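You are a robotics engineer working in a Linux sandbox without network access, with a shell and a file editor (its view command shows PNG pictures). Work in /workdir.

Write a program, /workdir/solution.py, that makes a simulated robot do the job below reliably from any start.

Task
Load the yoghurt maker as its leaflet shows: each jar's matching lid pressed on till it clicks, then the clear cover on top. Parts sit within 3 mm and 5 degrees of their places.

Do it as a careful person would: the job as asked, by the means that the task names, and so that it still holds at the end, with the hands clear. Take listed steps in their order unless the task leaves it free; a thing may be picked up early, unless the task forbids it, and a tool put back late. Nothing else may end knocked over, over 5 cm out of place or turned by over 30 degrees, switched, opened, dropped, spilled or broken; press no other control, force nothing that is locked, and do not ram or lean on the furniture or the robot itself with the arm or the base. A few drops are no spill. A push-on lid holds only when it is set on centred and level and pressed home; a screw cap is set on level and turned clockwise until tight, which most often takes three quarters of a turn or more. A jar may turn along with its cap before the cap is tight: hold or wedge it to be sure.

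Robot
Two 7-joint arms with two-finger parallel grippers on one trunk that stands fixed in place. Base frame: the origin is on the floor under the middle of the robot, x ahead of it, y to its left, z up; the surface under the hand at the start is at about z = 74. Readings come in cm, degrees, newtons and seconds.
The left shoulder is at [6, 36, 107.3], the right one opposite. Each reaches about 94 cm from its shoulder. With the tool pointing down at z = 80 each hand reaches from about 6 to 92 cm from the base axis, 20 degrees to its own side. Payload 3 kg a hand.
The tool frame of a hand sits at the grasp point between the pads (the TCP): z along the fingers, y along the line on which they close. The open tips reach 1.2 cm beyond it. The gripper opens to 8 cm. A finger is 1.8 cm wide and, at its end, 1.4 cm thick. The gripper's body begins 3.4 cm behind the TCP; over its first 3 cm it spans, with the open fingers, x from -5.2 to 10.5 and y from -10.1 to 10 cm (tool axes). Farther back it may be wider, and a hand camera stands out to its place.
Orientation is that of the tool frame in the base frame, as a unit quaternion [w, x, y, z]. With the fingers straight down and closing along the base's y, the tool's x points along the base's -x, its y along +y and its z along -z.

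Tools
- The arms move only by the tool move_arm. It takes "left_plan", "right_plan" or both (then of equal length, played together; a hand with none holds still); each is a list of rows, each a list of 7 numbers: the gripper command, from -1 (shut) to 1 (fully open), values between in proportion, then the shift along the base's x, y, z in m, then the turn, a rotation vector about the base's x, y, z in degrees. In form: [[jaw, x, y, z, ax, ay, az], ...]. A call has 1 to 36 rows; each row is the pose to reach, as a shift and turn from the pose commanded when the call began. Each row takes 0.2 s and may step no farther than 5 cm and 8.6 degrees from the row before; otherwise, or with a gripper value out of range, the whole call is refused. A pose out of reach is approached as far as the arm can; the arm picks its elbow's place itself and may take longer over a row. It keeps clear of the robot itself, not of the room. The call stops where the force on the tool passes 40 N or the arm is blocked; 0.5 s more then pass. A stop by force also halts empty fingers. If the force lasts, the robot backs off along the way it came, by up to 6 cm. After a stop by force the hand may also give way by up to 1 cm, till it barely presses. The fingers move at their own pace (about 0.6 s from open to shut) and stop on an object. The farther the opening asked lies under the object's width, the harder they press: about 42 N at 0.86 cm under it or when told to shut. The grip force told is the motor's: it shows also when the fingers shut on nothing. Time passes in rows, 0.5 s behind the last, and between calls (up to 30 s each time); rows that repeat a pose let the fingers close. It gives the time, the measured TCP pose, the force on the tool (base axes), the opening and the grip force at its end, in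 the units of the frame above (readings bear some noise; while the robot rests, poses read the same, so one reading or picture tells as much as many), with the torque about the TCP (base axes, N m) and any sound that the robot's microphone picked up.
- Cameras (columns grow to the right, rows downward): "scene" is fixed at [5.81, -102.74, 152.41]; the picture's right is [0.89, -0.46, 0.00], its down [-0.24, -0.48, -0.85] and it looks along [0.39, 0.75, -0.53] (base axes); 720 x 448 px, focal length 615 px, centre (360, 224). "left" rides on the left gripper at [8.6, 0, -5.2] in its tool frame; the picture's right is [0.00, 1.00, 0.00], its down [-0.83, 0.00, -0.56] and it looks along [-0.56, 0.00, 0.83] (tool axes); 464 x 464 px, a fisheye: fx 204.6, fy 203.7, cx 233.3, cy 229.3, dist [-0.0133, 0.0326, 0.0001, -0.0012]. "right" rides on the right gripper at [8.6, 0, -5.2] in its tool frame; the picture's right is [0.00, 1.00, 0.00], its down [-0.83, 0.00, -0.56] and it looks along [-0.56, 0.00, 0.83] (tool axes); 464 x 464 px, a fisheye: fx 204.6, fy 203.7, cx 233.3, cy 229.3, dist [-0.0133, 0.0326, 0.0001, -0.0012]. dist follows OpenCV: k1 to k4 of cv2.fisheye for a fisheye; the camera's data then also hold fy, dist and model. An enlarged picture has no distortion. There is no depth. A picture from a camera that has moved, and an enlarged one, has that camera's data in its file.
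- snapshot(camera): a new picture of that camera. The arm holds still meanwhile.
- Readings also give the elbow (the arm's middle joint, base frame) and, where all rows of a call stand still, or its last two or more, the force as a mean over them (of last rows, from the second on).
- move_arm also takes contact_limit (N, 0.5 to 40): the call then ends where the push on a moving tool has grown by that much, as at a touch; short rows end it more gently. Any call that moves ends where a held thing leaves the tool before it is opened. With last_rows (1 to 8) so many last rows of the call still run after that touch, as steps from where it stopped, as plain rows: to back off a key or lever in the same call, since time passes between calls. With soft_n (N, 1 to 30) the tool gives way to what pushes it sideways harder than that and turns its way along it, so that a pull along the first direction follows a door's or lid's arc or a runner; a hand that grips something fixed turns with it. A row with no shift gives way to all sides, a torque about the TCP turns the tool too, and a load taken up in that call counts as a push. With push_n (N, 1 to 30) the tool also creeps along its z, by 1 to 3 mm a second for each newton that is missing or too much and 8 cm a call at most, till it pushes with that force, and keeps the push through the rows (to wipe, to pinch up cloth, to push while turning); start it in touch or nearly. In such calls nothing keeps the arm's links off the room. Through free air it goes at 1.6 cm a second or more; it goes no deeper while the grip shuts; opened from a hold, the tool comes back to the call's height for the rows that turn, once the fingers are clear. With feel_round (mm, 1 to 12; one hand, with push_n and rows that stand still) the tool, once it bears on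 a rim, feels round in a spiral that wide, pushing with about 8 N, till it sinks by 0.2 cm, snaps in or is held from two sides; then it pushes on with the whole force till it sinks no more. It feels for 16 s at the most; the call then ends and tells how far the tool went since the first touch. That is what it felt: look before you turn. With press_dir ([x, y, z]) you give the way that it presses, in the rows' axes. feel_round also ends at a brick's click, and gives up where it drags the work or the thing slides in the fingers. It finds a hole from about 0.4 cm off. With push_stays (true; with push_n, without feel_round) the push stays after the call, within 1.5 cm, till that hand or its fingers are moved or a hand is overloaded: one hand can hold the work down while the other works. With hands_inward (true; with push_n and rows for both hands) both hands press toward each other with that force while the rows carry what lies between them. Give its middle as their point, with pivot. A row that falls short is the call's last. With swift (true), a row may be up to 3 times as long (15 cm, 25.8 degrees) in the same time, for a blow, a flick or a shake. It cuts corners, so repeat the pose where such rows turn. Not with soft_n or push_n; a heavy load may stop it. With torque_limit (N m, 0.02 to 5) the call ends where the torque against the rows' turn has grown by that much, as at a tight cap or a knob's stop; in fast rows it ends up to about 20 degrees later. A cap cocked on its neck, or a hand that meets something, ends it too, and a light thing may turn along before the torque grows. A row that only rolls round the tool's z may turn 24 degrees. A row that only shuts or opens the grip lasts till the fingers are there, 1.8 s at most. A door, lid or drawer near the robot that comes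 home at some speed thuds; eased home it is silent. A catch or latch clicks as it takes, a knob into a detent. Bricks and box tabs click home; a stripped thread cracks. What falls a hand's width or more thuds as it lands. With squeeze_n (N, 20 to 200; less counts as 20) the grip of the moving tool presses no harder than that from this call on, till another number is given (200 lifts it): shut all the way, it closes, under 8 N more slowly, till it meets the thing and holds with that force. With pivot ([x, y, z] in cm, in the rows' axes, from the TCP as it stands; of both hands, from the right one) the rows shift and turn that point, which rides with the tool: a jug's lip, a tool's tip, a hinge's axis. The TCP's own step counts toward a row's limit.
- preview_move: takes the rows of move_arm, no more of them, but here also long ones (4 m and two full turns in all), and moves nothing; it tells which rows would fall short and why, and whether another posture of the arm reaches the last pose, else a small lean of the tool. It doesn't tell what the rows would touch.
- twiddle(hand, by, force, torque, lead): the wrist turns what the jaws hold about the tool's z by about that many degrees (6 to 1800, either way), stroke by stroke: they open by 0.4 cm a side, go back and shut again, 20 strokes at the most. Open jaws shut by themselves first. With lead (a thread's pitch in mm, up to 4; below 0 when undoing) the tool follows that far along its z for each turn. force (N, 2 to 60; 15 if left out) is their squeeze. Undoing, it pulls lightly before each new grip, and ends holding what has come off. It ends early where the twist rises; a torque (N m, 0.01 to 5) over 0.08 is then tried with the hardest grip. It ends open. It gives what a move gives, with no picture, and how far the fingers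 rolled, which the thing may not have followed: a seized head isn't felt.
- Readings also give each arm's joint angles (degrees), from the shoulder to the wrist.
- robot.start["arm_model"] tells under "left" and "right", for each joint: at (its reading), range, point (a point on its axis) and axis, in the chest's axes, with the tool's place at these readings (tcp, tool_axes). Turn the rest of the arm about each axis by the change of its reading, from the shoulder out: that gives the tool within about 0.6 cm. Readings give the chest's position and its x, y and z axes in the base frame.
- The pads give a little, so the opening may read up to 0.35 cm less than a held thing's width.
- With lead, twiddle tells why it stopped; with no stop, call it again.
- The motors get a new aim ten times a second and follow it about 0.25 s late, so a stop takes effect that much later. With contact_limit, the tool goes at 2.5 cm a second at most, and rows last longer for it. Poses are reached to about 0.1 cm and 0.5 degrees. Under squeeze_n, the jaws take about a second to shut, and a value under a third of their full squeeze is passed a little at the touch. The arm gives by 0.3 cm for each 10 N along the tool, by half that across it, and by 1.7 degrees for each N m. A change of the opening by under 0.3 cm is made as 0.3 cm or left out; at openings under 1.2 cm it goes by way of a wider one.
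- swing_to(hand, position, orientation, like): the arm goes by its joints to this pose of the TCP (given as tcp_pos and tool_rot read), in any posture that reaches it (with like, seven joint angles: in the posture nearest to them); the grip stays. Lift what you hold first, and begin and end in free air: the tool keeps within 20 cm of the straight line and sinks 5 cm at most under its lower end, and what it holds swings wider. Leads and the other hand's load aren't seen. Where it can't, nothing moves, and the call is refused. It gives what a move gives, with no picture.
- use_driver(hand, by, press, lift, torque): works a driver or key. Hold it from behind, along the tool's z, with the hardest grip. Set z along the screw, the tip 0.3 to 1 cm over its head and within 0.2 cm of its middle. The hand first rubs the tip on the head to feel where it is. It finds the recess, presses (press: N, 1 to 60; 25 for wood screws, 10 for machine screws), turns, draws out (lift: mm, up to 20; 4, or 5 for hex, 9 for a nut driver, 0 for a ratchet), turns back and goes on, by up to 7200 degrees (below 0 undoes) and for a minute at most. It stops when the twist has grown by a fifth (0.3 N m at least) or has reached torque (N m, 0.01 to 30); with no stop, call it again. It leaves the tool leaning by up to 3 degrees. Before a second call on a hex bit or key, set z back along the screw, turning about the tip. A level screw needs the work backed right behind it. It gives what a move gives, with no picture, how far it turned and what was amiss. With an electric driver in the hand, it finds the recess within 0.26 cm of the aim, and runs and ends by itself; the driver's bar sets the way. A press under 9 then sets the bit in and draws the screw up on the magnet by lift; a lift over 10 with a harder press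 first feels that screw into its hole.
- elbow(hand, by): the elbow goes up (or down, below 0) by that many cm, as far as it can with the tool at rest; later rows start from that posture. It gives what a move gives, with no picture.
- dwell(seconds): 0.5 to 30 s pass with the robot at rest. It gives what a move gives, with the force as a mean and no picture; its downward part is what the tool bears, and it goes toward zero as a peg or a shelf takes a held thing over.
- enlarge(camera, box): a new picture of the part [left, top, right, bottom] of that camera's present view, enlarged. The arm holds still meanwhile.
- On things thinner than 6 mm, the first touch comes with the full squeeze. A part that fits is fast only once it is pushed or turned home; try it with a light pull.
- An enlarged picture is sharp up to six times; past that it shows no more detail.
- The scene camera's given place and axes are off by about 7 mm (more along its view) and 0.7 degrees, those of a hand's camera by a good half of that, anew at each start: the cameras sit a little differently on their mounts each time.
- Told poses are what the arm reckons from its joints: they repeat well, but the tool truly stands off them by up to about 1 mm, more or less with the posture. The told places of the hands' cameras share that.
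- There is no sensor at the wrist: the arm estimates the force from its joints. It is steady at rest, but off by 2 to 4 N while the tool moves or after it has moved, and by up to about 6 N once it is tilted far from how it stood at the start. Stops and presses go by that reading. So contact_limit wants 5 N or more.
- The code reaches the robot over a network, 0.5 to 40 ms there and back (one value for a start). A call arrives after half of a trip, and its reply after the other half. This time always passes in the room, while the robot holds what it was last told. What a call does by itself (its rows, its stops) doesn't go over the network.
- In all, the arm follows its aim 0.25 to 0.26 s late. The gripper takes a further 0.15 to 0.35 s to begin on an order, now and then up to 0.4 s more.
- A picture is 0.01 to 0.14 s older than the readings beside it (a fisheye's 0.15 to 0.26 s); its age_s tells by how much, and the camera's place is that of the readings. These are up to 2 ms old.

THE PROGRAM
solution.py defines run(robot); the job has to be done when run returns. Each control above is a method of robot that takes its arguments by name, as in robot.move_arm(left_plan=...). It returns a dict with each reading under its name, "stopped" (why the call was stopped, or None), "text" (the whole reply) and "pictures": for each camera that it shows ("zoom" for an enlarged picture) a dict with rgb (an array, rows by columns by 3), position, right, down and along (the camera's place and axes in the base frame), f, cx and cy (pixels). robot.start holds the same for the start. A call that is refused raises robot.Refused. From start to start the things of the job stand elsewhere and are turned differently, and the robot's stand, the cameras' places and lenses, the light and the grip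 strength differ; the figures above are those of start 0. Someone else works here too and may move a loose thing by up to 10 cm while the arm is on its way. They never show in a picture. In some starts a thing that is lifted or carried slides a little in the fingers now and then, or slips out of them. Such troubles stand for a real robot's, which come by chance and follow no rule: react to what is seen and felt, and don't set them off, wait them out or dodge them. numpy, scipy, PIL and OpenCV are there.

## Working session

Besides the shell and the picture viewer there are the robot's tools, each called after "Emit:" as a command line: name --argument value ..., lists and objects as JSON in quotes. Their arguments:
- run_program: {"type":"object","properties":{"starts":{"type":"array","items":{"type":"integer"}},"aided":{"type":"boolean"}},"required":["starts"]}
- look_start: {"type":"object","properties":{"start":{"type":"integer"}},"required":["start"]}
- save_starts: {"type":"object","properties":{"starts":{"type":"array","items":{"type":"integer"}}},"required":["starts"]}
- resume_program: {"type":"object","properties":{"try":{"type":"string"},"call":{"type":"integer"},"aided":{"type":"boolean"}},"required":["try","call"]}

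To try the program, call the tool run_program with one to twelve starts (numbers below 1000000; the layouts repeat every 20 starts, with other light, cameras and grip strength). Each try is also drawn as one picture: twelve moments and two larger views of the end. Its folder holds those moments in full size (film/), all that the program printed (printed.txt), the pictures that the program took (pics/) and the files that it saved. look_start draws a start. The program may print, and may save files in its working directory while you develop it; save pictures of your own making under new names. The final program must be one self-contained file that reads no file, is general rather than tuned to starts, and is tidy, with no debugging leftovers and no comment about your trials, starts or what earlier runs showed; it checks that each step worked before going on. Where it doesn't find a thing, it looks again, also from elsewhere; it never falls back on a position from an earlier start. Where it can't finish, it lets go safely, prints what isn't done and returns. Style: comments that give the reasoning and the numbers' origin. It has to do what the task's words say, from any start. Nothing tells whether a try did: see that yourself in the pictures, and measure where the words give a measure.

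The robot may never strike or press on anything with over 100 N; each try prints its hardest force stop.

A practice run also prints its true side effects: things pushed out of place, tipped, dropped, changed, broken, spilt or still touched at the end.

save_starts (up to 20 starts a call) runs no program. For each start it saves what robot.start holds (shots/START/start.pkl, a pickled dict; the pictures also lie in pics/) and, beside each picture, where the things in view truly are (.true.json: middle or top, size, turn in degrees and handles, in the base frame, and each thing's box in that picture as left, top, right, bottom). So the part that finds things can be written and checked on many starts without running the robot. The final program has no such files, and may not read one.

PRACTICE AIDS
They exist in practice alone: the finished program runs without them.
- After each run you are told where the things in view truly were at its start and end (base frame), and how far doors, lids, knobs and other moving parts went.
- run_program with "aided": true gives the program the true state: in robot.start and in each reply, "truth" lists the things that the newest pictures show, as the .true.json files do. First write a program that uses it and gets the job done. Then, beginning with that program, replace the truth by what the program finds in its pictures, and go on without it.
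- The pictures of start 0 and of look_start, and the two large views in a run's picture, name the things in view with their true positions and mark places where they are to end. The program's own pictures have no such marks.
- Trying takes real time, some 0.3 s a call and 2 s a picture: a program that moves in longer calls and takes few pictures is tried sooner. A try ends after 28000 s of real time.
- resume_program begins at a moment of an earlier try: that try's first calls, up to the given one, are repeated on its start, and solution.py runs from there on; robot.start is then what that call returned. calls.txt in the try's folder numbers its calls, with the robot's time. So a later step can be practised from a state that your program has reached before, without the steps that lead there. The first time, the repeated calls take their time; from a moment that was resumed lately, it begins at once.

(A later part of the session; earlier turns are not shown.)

Emit:
run_program --starts '[600,601,602,603,604,605,606,607,608,609]'

```text
start 600: the program ran to its end; ended at 674 s after 490 calls; force stops 0; side effects: none; picture: runs/029_start600/film.png
truly, at the start (base frame, cm): yoghurt maker middle [68.9, -8.8, 77.5], turned -102.0 degrees; white yoghurt jar middle [65.0, 30.0, 78.3], turned -30.0 degrees; white yoghurt jar middle [81.2, 9.2, 78.3], turned -75.0 degrees; pink yoghurt jar middle [66.0, 19.4, 78.3], turned -102.0 degrees; pink yoghurt jar middle [65.3, 10.5, 78.3], turned -16.0 degrees; green yoghurt jar middle [80.1, 16.9, 78.3], turned -102.0 degrees; green yoghurt jar middle [52.1, 21.5, 78.3], turned -103.0 degrees; clear cover middle [63.4, -34.4, 79.1], turned -102.0 degrees; white jar lid middle [52.7, -13.4, 75.8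], turned -19.0 degrees; white jar lid middle [52.3, 10.0, 75.8], turned -102.0 degrees; pink jar lid middle [45.1, -26.7, 75.8], turned 137.0 degrees; pink jar lid middle [53.3, -2.9, 75.8], turned -102.0 degrees; green jar lid middle [40.3, -37.9, 75.8], turned 29.0 degrees; green jar lid middle [46.9, 1.2, 75.8], turned -6.0 degrees; long wooden board middle [62.0, -7.3, 74.6], turned -102.0 degrees
truly, at the end (base frame, cm): yoghurt maker middle [69.0, -8.7, 77.5], turned -102.0 degrees; white yoghurt jar middle [66.9, -0.6, 80.5], turned -69.0 degrees; white yoghurt jar middle [74.2, -2.1, 80.5], turned -85.0 degrees; pink yoghurt jar middle [65.3, -8.0, 80.5], turned -92.0 degrees; pink yoghurt jar middle [72.7, -9.5, 80.5], turned -36.0 degrees; green yoghurt jar middle [63.7, -15.3, 80.5], turned -143.0 degrees; green yoghurt jar middle [71.1, -16.9, 80.5], turned -123.0 degrees; clear cover middle [69.0, -8.7, 83.1], turned -102.0 degrees; white jar lid middle [66.9, -0.6, 83.2], turned 1.0 degrees; white jar lid middle [74.2, -2.1, 83.2], turned -113.0 degrees; pink jar lid middle [72.7, -9.5, 83.2], turned 157.0 degrees; pink jar lid middle [65.3, -8.0, 83.2], turned -122.0 degrees; green jar lid middle [63.7, -15.3, 83.2], turned 49.0 degrees; green jar lid middle [71.1, -16.9, 83.2], turned 35.0 degrees
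Done: six jars, six clicked lids and the cover.

start 601: the program ran to its end; ended at 916 s after 666 calls; force stops 0; side effects: none; picture: runs/029_start601/film.png
truly, at the start (base frame, cm): yoghurt maker middle [71.8, 6.9, 77.5], turned -81.0 degrees; white yoghurt jar middle [77.1, 43.0, 78.3], turned -156.0 degrees; white yoghurt jar middle [78.5, 26.9, 78.3], turned -81.0 degrees; pink yoghurt jar middle [52.2, 38.3, 78.3], turned 61.0 degrees; pink yoghurt jar middle [68.8, 25.3, 78.3], turned -84.0 degrees; green yoghurt jar middle [74.7, 34.3, 78.3], turned -174.0 degrees; green yoghurt jar middle [51.7, 27.0, 78.3], turned 16.0 degrees; clear cover middle [76.0, -19.0, 79.1], turned -81.0 degrees; white jar lid middle [57.9, -10.1, 75.8], turned -81.0 degrees; white jar lid middle [48.1, 18.4, 75.8], turned -94.0 degrees; pink jar lid middle [59.2, -18.5, 75.8], turned -81.0 degrees; pink jar lid middle [48.4, 6.2, 75.8], turned -107.0 degrees; green jar lid middle [57.9, -32.5, 75.8], turned -15.0 degrees; green jar lid middle [60.0, -0.8, 75.8], turned -167.0 degrees; long wooden board middle [64.9, 5.7, 74.6], turned -81.0 degrees
truly, at the end (base frame, cm): yoghurt maker middle [71.9, 6.9, 77.5], turned -81.0 degrees; white yoghurt jar middle [67.0, 13.6, 80.5], turned 164.0 degrees; white yoghurt jar middle [74.4, 14.8, 80.5], turned -141.0 degrees; pink yoghurt jar middle [75.6, 7.5, 80.5], turned 31.0 degrees; pink yoghurt jar middle [68.1, 6.2, 80.5], turned -74.0 degrees; green yoghurt jar middle [69.3, -1.1, 80.5], turned 116.0 degrees; green yoghurt jar middle [76.8, 0.1, 80.5], turned 15.0 degrees; clear cover middle [71.8, 6.9, 83.1], turned -81.0 degrees; white jar lid middle [67.0, 13.6, 83.2], turned -91.0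 degrees; white jar lid middle [74.4, 14.8, 83.2], turned -104.0 degrees; pink jar lid middle [68.1, 6.2, 83.2], turned -106.0 degrees; pink jar lid middle [75.6, 7.5, 83.2], turned -97.0 degrees; green jar lid middle [69.3, -1.1, 83.2], turned 24.0 degrees; green jar lid middle [76.8, 0.1, 83.2], turned -137.0 degrees
Looking again: stopped in row 6 (left hand): the held thing left the tool; the commanded pose is now the measured one
Looking again: stopped in row 4 (right hand): the held thing left the tool; the commanded pose is now the measured one
Done: six jars, six clicked lids and the cover.

start 602: the program ran to its end; ended at 800 s after 560 calls; force stops 0; side effects: none; picture: runs/029_start602/film.png
truly, at the start (base frame, cm): yoghurt maker middle [68.0, 5.9, 77.5], turned -78.0 degrees; white yoghurt jar middle [70.6, 41.7, 78.3], turned 178.0 degrees; white yoghurt jar middle [74.9, 29.5, 77.8], turned -67.0 degrees; pink yoghurt jar middle [45.8, 38.6, 78.3], turned 40.0 degrees; pink yoghurt jar middle [57.1, 20.7, 78.3], turned -161.0 degrees; green yoghurt jar middle [62.3, 31.9, 78.3], turned -138.0 degrees; green yoghurt jar middle [47.4, 21.8, 78.3], turned -78.0 degrees; clear cover middle [73.4, -19.8, 79.1], turned -78.0 degrees; white jar lid middle [57.0, -11.6, 75.8], turned 132.0 degrees; white jar lid middle [47.9, -12.6, 75.8], turned 78.0 degrees; pink jar lid middle [60.6, -18.9, 75.8], turned -169.0 degrees; pink jar lid middle [54.1, 5.5, 75.8], turned -171.0 degrees; green jar lid middle [52.6, -32.1, 75.8], turned -105.0 degrees; green jar lid middle [53.1, -3.5, 75.8], turned -78.0 degrees; long wooden board middle [61.1, 4.4, 74.6], turned -78.0 degrees; yoghurt maker leaflet middle [92.4, 14.8,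 87.3], turned -78.0 degrees
truly, at the end (base frame, cm): yoghurt maker middle [68.0, 5.9, 77.5], turned -78.0 degrees; white yoghurt jar middle [62.7, 12.4, 80.5], turned 139.0 degrees; white yoghurt jar middle [70.0, 14.0, 80.5], turned -128.0 degrees; pink yoghurt jar middle [64.3, 5.1, 80.5], turned 40.0 degrees; pink yoghurt jar middle [71.6, 6.6, 80.5], turned -161.0 degrees; green yoghurt jar middle [73.2, -0.7, 80.5], turned -177.0 degrees; green yoghurt jar middle [66.0, -2.2, 80.5], turned -75.0 degrees; clear cover middle [67.9, 5.9, 83.1], turned -78.0 degrees; white jar lid middle [62.7, 12.4, 83.2], turned -178.0 degrees; white jar lid middle [70.0, 14.0, 83.2], turned 98.0 degrees; pink jar lid middle [64.3, 5.1, 83.2], turned -129.0 degrees; pink jar lid middle [71.6, 6.6, 83.2], turned 149.0 degrees; green jar lid middle [66.0, -2.2, 83.2], turned -96.0 degrees; green jar lid middle [73.2, -0.7, 83.2], turned -58.0 degrees
Looking again: the green jar isn't where it was
Done: six jars, six clicked lids and the cover.

start 603: the program ran to its end; ended at 883 s after 624 calls; force stops 0; side effects: none; picture: runs/029_start603/film.png
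truly, at the start (base frame, cm): yoghurt maker middle [70.7, -0.1, 77.5], turned 7.0 degrees; white yoghurt jar middle [64.3, 34.1, 78.3], turned 16.0 degrees; white yoghurt jar middle [82.2, 18.3, 77.4], turned 90.0 degrees; pink yoghurt jar middle [54.9, 33.6, 78.3], turned -6.0 degrees; pink yoghurt jar middle [66.4, 15.6, 78.3], turned 164.0 degrees; green yoghurt jar middle [72.3, 30.4, 78.3], turned -85.0 degrees; green yoghurt jar middle [49.0, 3.7, 78.3], turned 38.0 degrees; clear cover middle [71.0, -23.6, 79.1], turned -85.0 degrees; white jar lid middle [53.6, -13.2, 75.8], turned -85.0 degrees; white jar lid middle [45.2, 11.9, 75.8], turned -159.0 degrees; pink jar lid middle [50.2, -23.1, 75.8], turned -145.0 degrees; pink jar lid middle [45.5, 26.1, 75.8], turned 65.0 degrees; green jar lid middle [49.3, -37.0, 75.5], turned -137.0 degrees; green jar lid middle [50.0, -4.5, 75.8], turned -94.0 degrees; long wooden board middle [61.9, 2.0, 74.6], turned -85.0 degrees; green tea glass middle [93.1, 38.6, 78.3], turned -85.0 degrees
truly, at the end (base frame, cm): yoghurt maker middle [70.7, -0.1, 77.5], turned 6.0 degrees; white yoghurt jar middle [63.7, -4.7, 80.5], turned -15.0 degrees; white yoghurt jar middle [62.8, 2.8, 80.5], turned 11.0 degrees; pink yoghurt jar middle [70.2, 3.6, 80.5], turned -56.0 degrees; pink yoghurt jar middle [71.1, -3.8, 80.5], turned 154.0 degrees; green yoghurt jar middle [77.6, 4.5, 80.5], turned -136.0 degrees; green yoghurt jar middle [78.5, -3.0, 80.5], turned 58.0 degrees; clear cover middle [70.7, -0.1, 83.1], turned 7.0 degrees; white jar lid middle [62.8, 2.8, 83.2], turned -56.0 degrees; white jar lid middle [63.7, -4.7, 83.2], turned -170.0 degrees; pink jar lid middle [70.2, 3.6, 83.2], turned -124.0 degrees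; pink jar lid middle [71.1, -3.8, 83.2], turned 66.0 degrees; green jar lid middle [77.6, 4.5, 83.2], turned 7.0 degrees; green jar lid middle [78.5, -3.0, 83.2], turned -44.0 degrees
Looking again: the green lid isn't where it was
Done: six jars, six clicked lids and the cover.

start 604: the program ran to its end; ended at 623 s after 454 calls; force stops 0; side effects: none; picture: runs/029_start604/film.png
truly, at the start (base frame, cm): yoghurt maker middle [73.8, 12.4, 77.5], turned -82.0 degrees; white yoghurt jar middle [65.1, 48.7, 78.3], turned -166.0 degrees; white yoghurt jar middle [76.1, 29.7, 78.3], turned 103.0 degrees; pink yoghurt jar middle [63.0, 39.1, 78.3], turned 175.0 degrees; pink yoghurt jar middle [68.0, 30.5, 78.3], turned -82.0 degrees; green yoghurt jar middle [77.0, 40.4, 78.3], turned -58.0 degrees; green yoghurt jar middle [59.3, 29.2, 78.3], turned -82.0 degrees; clear cover middle [77.4, -13.6, 79.1], turned -82.0 degrees; white jar lid middle [59.4, -4.3, 75.8], turned -82.0 degrees; white jar lid middle [49.8, 24.8, 75.8], turned 170.0 degrees; pink jar lid middle [54.6, -15.9, 75.8], turned -168.0 degrees; pink jar lid middle [54.4, 12.5, 75.8], turned -163.0 degrees; green jar lid middle [60.1, -26.6, 75.8], turned 46.0 degrees; green jar lid middle [58.3, 4.2, 75.8], turned -82.0 degrees; long wooden board middle [66.8, 11.4, 74.6], turned -82.0 degrees
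truly, at the end (base frame, cm): yoghurt maker middle [73.8, 12.4, 77.5], turned -82.0 degrees; white yoghurt jar middle [69.0, 19.3, 80.5], turned 154.0 degrees; white yoghurt jar middle [76.4, 20.3, 80.5], turned 104.0 degrees; pink yoghurt jar middle [70.1, 11.9, 80.5], turned 145.0 degrees; pink yoghurt jar middle [77.6, 12.9, 80.5], turned -103.0 degrees; green yoghurt jar middle [71.1, 4.5, 80.5], turned -58.0 degrees; green yoghurt jar middle [78.5, 5.5, 80.5], turned -122.0 degrees; clear cover middle [73.7, 12.4, 83.1], turned -82.0 degrees; white jar lid middle [69.0, 19.3, 83.2], turned -102.0 degrees; white jar lid middle [76.4, 20.3, 83.2], turned 149.0 degrees; pink jar lid middle [70.1, 11.9, 83.2], turned -149.0 degrees; pink jar lid middle [77.6, 12.9, 83.2], turned -163.0 degrees; green jar lid middle [71.1, 4.5, 83.2], turned 85.0 degrees; green jar lid middle [78.5, 5.5, 83.2], turned -82.0 degrees
Done: six jars, six clicked lids and the cover.

start 605: the program ran to its end; ended at 641 s after 474 calls; force stops 0; side effects: none; picture: runs/029_start605/film.png
truly, at the start (base frame, cm): yoghurt maker middle [60.4, -4.9, 77.5], turned -96.0 degrees; white yoghurt jar middle [59.2, 26.2, 78.3], turned 6.0 degrees; white yoghurt jar middle [37.9, 0.4, 78.3], turned 94.0 degrees; pink yoghurt jar middle [51.5, 23.7, 78.3], turned -96.0 degrees; pink yoghurt jar middle [59.3, 14.0, 78.3], turned -96.0 degrees; green yoghurt jar middle [69.0, 21.8, 78.3], turned -96.0 degrees; green yoghurt jar middle [41.5, 23.0, 78.3], turned 84.0 degrees; clear cover middle [57.5, -31.0, 79.1], turned -96.0 degrees; white jar lid middle [36.6, -14.5, 75.8], turned -88.0 degrees; white jar lid middle [45.3, 15.6, 75.8], turned -94.0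 degrees; pink jar lid middle [43.0, -24.6, 75.8], turned 27.0 degrees; pink jar lid middle [46.5, 0.7, 75.8], turned 44.0 degrees; green jar lid middle [42.0, -37.6, 75.8], turned -82.0 degrees; green jar lid middle [45.6, -9.7, 75.8], turned -50.0 degrees; long wooden board middle [53.5, -4.2, 74.6], turned -96.0 degrees; red napkin middle [76.5, -38.4, 76.5], its own corners [[82.2, -29.8, 74.2], [74.6, -35.2, 74.1], [73.9, -49.5, 74.1], [82.3, -35.0, 74.1]], 17% lying open
truly, at the end (base frame, cm): yoghurt maker middle [60.5, -4.9, 77.5], turned -96.0 degrees; white yoghurt jar middle [65.1, 2.1, 80.5], turned -45.0 degrees; white yoghurt jar middle [57.6, 3.0, 80.5], turned 105.0 degrees; pink yoghurt jar middle [56.8, -4.5, 80.5], turned -106.0 degrees; pink yoghurt jar middle [64.2, -5.4, 80.5], turned -146.0 degrees; green yoghurt jar middle [63.3, -12.7, 80.5], turned -146.0 degrees; green yoghurt jar middle [55.9, -11.9, 80.5], turned 43.0 degrees; clear cover middle [60.4, -4.9, 83.1], turned -96.0 degrees; white jar lid middle [57.6, 3.0, 83.2], turned -87.0 degrees; white jar lid middle [65.1, 2.1, 83.2], turned -103.0 degrees; pink jar lid middle [56.8, -4.5, 83.2], turned 47.0 degrees; pink jar lid middle [64.2, -5.4, 83.2], turned 24.0 degrees; green jar lid middle [55.9, -11.9, 83.2], turned -42.0 degrees; green jar lid middle [63.3, -12.7, 83.2], turned -29.0 degrees; crank knob middle [62.0, -54.4, 75.7], turned -96.0 degrees
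Done: six jars, six clicked lids and the cover.

start 606: the program ran to its end; ended at 654 s after 475 calls; force stops 0; side effects: none; picture: runs/029_start606/film.png
truly, at the start (base frame, cm): yoghurt maker middle [76.4, 11.0, 77.5], turned -76.0 degrees; white yoghurt jar middle [64.1, 43.7, 78.3], turned -27.0 degrees; white yoghurt jar middle [60.1, 11.3, 78.3], turned -69.0 degrees; pink yoghurt jar middle [58.3, 34.8, 78.3], turned -76.0 degrees; pink yoghurt jar middle [66.7, 33.3, 78.3], turned 97.0 degrees; green yoghurt jar middle [75.4, 39.0, 78.3], turned -76.0 degrees; green yoghurt jar middle [60.4, 26.3, 78.3], turned -76.0 degrees; clear cover middle [82.7, -14.5, 79.1], turned -76.0 degrees; white jar lid middle [57.0, -9.3, 75.8], turned 22.0 degrees; white jar lid middle [52.9, 21.6, 75.8], turned -157.0 degrees; pink jar lid middle [69.0, -10.0, 75.8], turned -165.0 degrees; pink jar lid middle [50.3, 29.7, 75.8], turned -113.0 degrees; green jar lid middle [67.2, -27.6, 75.8], turned -166.0 degrees; green jar lid middle [57.7, 3.4, 75.8], turned -162.0 degrees; long wooden board middle [69.6, 9.3, 74.6], turned -76.0 degrees
truly, at the end (base frame, cm): yoghurt maker middle [76.4, 11.0, 77.5], turned -76.0 degrees; white yoghurt jar middle [78.3, 19.2, 80.5], turned -77.0 degrees; white yoghurt jar middle [71.0, 17.4, 80.5], turned -79.0 degrees; pink yoghurt jar middle [72.7, 10.0, 80.5], turned -96.0 degrees; pink yoghurt jar middle [80.0, 11.8, 80.5], turned 118.0 degrees; green yoghurt jar middle [74.5, 2.8, 80.5], turned -97.0 degrees; green yoghurt jar middle [81.8, 4.6, 80.5], turned -147.0 degrees; clear cover middle [76.3, 11.0, 83.1], turned -76.0 degrees; white jar lid middle [78.3, 19.2, 83.2], turned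 42.0 degrees; white jar lid middle [71.0, 17.4, 83.2], turned -157.0 degrees; pink jar lid middle [72.7, 10.0, 83.2], turned 154.0 degrees; pink jar lid middle [80.0, 11.8, 83.2], turned -133.0 degrees; green jar lid middle [74.5, 2.8, 83.2], turned -127.0 degrees; green jar lid middle [81.8, 4.6, 83.2], turned 178.0 degrees
Done: six jars, six clicked lids and the cover.

start 607: the program ran to its end; ended at 924 s after 669 calls; force stops 0; side effects: none; picture: runs/029_start607/film.png
truly, at the start (base frame, cm): yoghurt maker middle [72.0, -4.1, 77.5], turned -95.0 degrees; white yoghurt jar middle [71.4, 32.9, 78.3], turned 103.0 degrees; white yoghurt jar middle [89.6, 14.5, 76.5], turned 90.0 degrees; pink yoghurt jar middle [62.5, 28.3, 78.3], turned 101.0 degrees; pink yoghurt jar middle [65.3, 15.4, 78.3], turned 71.0 degrees; green yoghurt jar middle [72.9, 22.9, 78.3], turned -39.0 degrees; green yoghurt jar middle [51.8, 20.5, 78.3], turned 117.0 degrees; clear cover middle [69.9, -30.2, 79.1], turned -95.0 degrees; white jar lid middle [48.6, -19.2, 75.8], turned 121.0 degrees; white jar lid middle [53.8, 8.6, 75.8], turned -177.0 degrees; pink jar lid middle [56.5, -8.1, 75.8], turned 92.0 degrees; pink jar lid middle [57.4, 0.8, 75.8], turned 81.0 degrees; green jar lid middle [45.9, -33.5, 75.8], turned 34.0 degrees; green jar lid middle [48.6, -7.6, 75.8], turned 85.0 degrees; long wooden board middle [65.0, -3.5, 74.6], turned -95.0 degrees
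truly, at the end (base frame, cm): yoghurt maker middle [72.0, -4.1, 77.5], turned -95.0 degrees; white yoghurt jar middle [76.4, 3.1, 80.5], turned 53.0 degrees; white yoghurt jar middle [68.8, 3.7, 80.5], turned 143.0 degrees; pink yoghurt jar middle [68.3, -3.9, 80.5], turned 101.0 degrees; pink yoghurt jar middle [75.7, -4.4, 80.5], turned 29.0 degrees; green yoghurt jar middle [67.7, -11.2, 80.5], turned -68.0 degrees; green yoghurt jar middle [75.1, -11.8, 80.5], turned 117.0 degrees; clear cover middle [71.9, -4.0, 83.1], turned -95.0 degrees; white jar lid middle [68.8, 3.7, 83.2], turned 131.0 degrees; white jar lid middle [76.4, 3.1, 83.2], turned 174.0 degrees; pink jar lid middle [75.7, -4.4, 83.2], turned 109.0 degrees; pink jar lid middle [68.3, -3.9, 83.2], turned 61.0 degrees; green jar lid middle [67.7, -11.2, 83.2], turned 13.0 degrees; green jar lid middle [75.1, -11.8, 83.2], turned 85.0 degrees
Looking again: stopped in row 4 (right hand): the held thing left the tool; the commanded pose is now the measured one
Looking again: stopped in row 6 (left hand): the held thing left the tool; the commanded pose is now the measured one
Done: six jars, six clicked lids and the cover.

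start 608: the program ran to its end; ended at 835 s after 626 calls; force stops 0; side effects: none; picture: runs/029_start608/film.png
truly, at the start (base frame, cm): yoghurt maker middle [76.0, 18.2, 77.5], turned -77.0 degrees; white yoghurt jar middle [55.0, 48.6, 78.3], turned 92.0 degrees; white yoghurt jar middle [74.2, 36.1, 78.3], turned -80.0 degrees; pink yoghurt jar middle [63.7, 51.3, 78.3], turned 79.0 degrees; pink yoghurt jar middle [67.4, 35.7, 78.3], turned -84.0 degrees; green yoghurt jar middle [76.0, 45.8, 78.3], turned -16.0 degrees; green yoghurt jar middle [58.2, 40.0, 78.3], turned -129.0 degrees; clear cover middle [76.4, -9.1, 79.1], turned -80.0 degrees; white jar lid middle [61.9, 8.8, 75.8], turned 11.0 degrees; white jar lid middle [50.0, 24.8, 75.8], turned -127.0 degrees; pink jar lid middle [64.5, -11.2, 75.8], turned 3.0 degrees; pink jar lid middle [60.0, 20.7, 75.8], turned 107.0 degrees; green jar lid middle [55.0, -22.2, 75.8], turned -68.0 degrees; green jar lid middle [50.2, 13.9, 75.8], turned -68.0 degrees; long wooden board middle [65.0, 15.6, 74.6], turned -80.0 degrees; red napkin middle [96.7, -10.9, 76.5], its own corners [[99.7, -1.0, 74.2], [93.9, -8.4, 74.1], [97.3, -22.3, 74.1], [101.3, -6.0, 74.1]], 17% lying open
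truly, at the end (base frame, cm): yoghurt maker middle [76.0, 18.2, 77.5], turned -77.0 degrees; white yoghurt jar middle [70.6, 24.6, 80.5], turned 61.0 degrees; white yoghurt jar middle [78.0, 26.3, 80.5], turned -70.0 degrees; pink yoghurt jar middle [72.4, 17.3, 80.5], turned 48.0 degrees; pink yoghurt jar middle [79.6, 19.0, 80.5], turned -57.0 degrees; green yoghurt jar middle [74.1, 10.0, 80.5], turned -27.0 degrees; green yoghurt jar middle [81.4, 11.7, 80.5], turned 151.0 degrees; clear cover middle [76.0, 18.2, 83.1], turned -77.0 degrees; white jar lid middle [70.6, 24.6, 83.2], turned 52.0 degrees; white jar lid middle [78.0, 26.3, 83.2], turned -137.0 degrees; pink jar lid middle [72.4, 17.3, 83.2], turned -27.0 degrees; pink jar lid middle [79.6, 19.0, 83.2], turned 97.0 degrees; green jar lid middle [74.1, 10.0, 83.2], turned -38.0 degrees; green jar lid middle [81.4, 11.7, 83.2], turned -56.0 degrees
Looking again: stopped in row 4 (left hand): the held thing left the tool; the commanded pose is now the measured one
Looking again: the white lid isn't where it was
Done: six jars, six clicked lids and the cover.

start 609: the program ran to its end; ended at 738 s after 556 calls; force stops 0; side effects: none; picture: runs/029_start609/film.png
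truly, at the start (base frame, cm): yoghurt maker middle [63.6, -9.8, 77.5], turned -94.0 degrees; white yoghurt jar middle [44.3, 21.4, 78.3], turned -36.0 degrees; white yoghurt jar middle [72.9, 6.7, 78.3], turned 179.0 degrees; pink yoghurt jar middle [56.9, 22.1, 78.3], turned -93.0 degrees; pink yoghurt jar middle [61.4, 13.6, 78.3], turned -152.0 degrees; green yoghurt jar middle [71.2, 17.3, 78.3], turned -94.0 degrees; green yoghurt jar middle [50.2, 11.0, 78.3], turned -34.0 degrees; clear cover middle [61.7, -35.9, 79.1], turned -94.0 degrees; white jar lid middle [46.1, -23.0, 75.8], turned -94.0 degrees; white jar lid middle [41.3, 8.7, 75.8], turned 149.0 degrees; pink jar lid middle [41.8, -31.6, 75.8], turned -71.0 degrees; pink jar lid middle [41.6, -1.2, 75.8], turned 142.0 degrees; green jar lid middle [40.7, -42.1, 75.8], turned -47.0 degrees; green jar lid middle [42.5, -14.4, 75.8], turned 99.0 degrees; long wooden board middle [56.6, -9.2, 74.6], turned -94.0 degrees; red napkin middle [80.9, -42.6, 76.5], its own corners [[86.3, -33.7, 74.2], [78.9, -39.5, 74.1], [78.8, -53.8, 74.1], [86.6, -39.0, 74.1]], 17% lying open
truly, at the end (base frame, cm): yoghurt maker middle [63.6, -9.8, 77.5], turned -94.0 degrees; white yoghurt jar middle [60.5, -2.0, 80.5], turned -57.0 degrees; white yoghurt jar middle [67.9, -2.5, 80.5], turned 138.0 degrees; pink yoghurt jar middle [59.9, -9.4, 80.5], turned -113.0 degrees; pink yoghurt jar middle [67.4, -10.0, 80.5], turned 177.0 degrees; green yoghurt jar middle [59.4, -16.9, 80.5], turned -134.0 degrees; green yoghurt jar middle [66.8, -17.6, 80.5], turned -45.0 degrees; clear cover middle [63.6, -9.7, 83.1], turned -94.0 degrees; white jar lid middle [67.9, -2.5, 83.2], turned -85.0 degrees; white jar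 lid middle [60.5, -2.0, 83.2], turned 149.0 degrees; pink jar lid middle [59.9, -9.4, 83.2], turned -71.0 degrees; pink jar lid middle [67.4, -10.0, 83.2], turned 132.0 degrees; green jar lid middle [59.4, -16.9, 83.2], turned 12.0 degrees; green jar lid middle [66.8, -17.6, 83.2], turned 99.0 degrees
Looking again: the white jar isn't where it was
Done: six jars, six clicked lids and the cover.
```

```bash
cd /workdir && md5sum solution.py && wc -l solution.py && ls runs | tail -12 && ls runs/029_start607
```

```text
52741dce900ad70dba2fdafca3372386  solution.py
1663 solution.py
028_start573
028_start574
029_start600
029_start601
029_start602
029_start603
029_start604
029_start605
029_start606
029_start607
029_start608
029_start609
calls.txt
film
film.png
pics
printed.txt
solution.py
```

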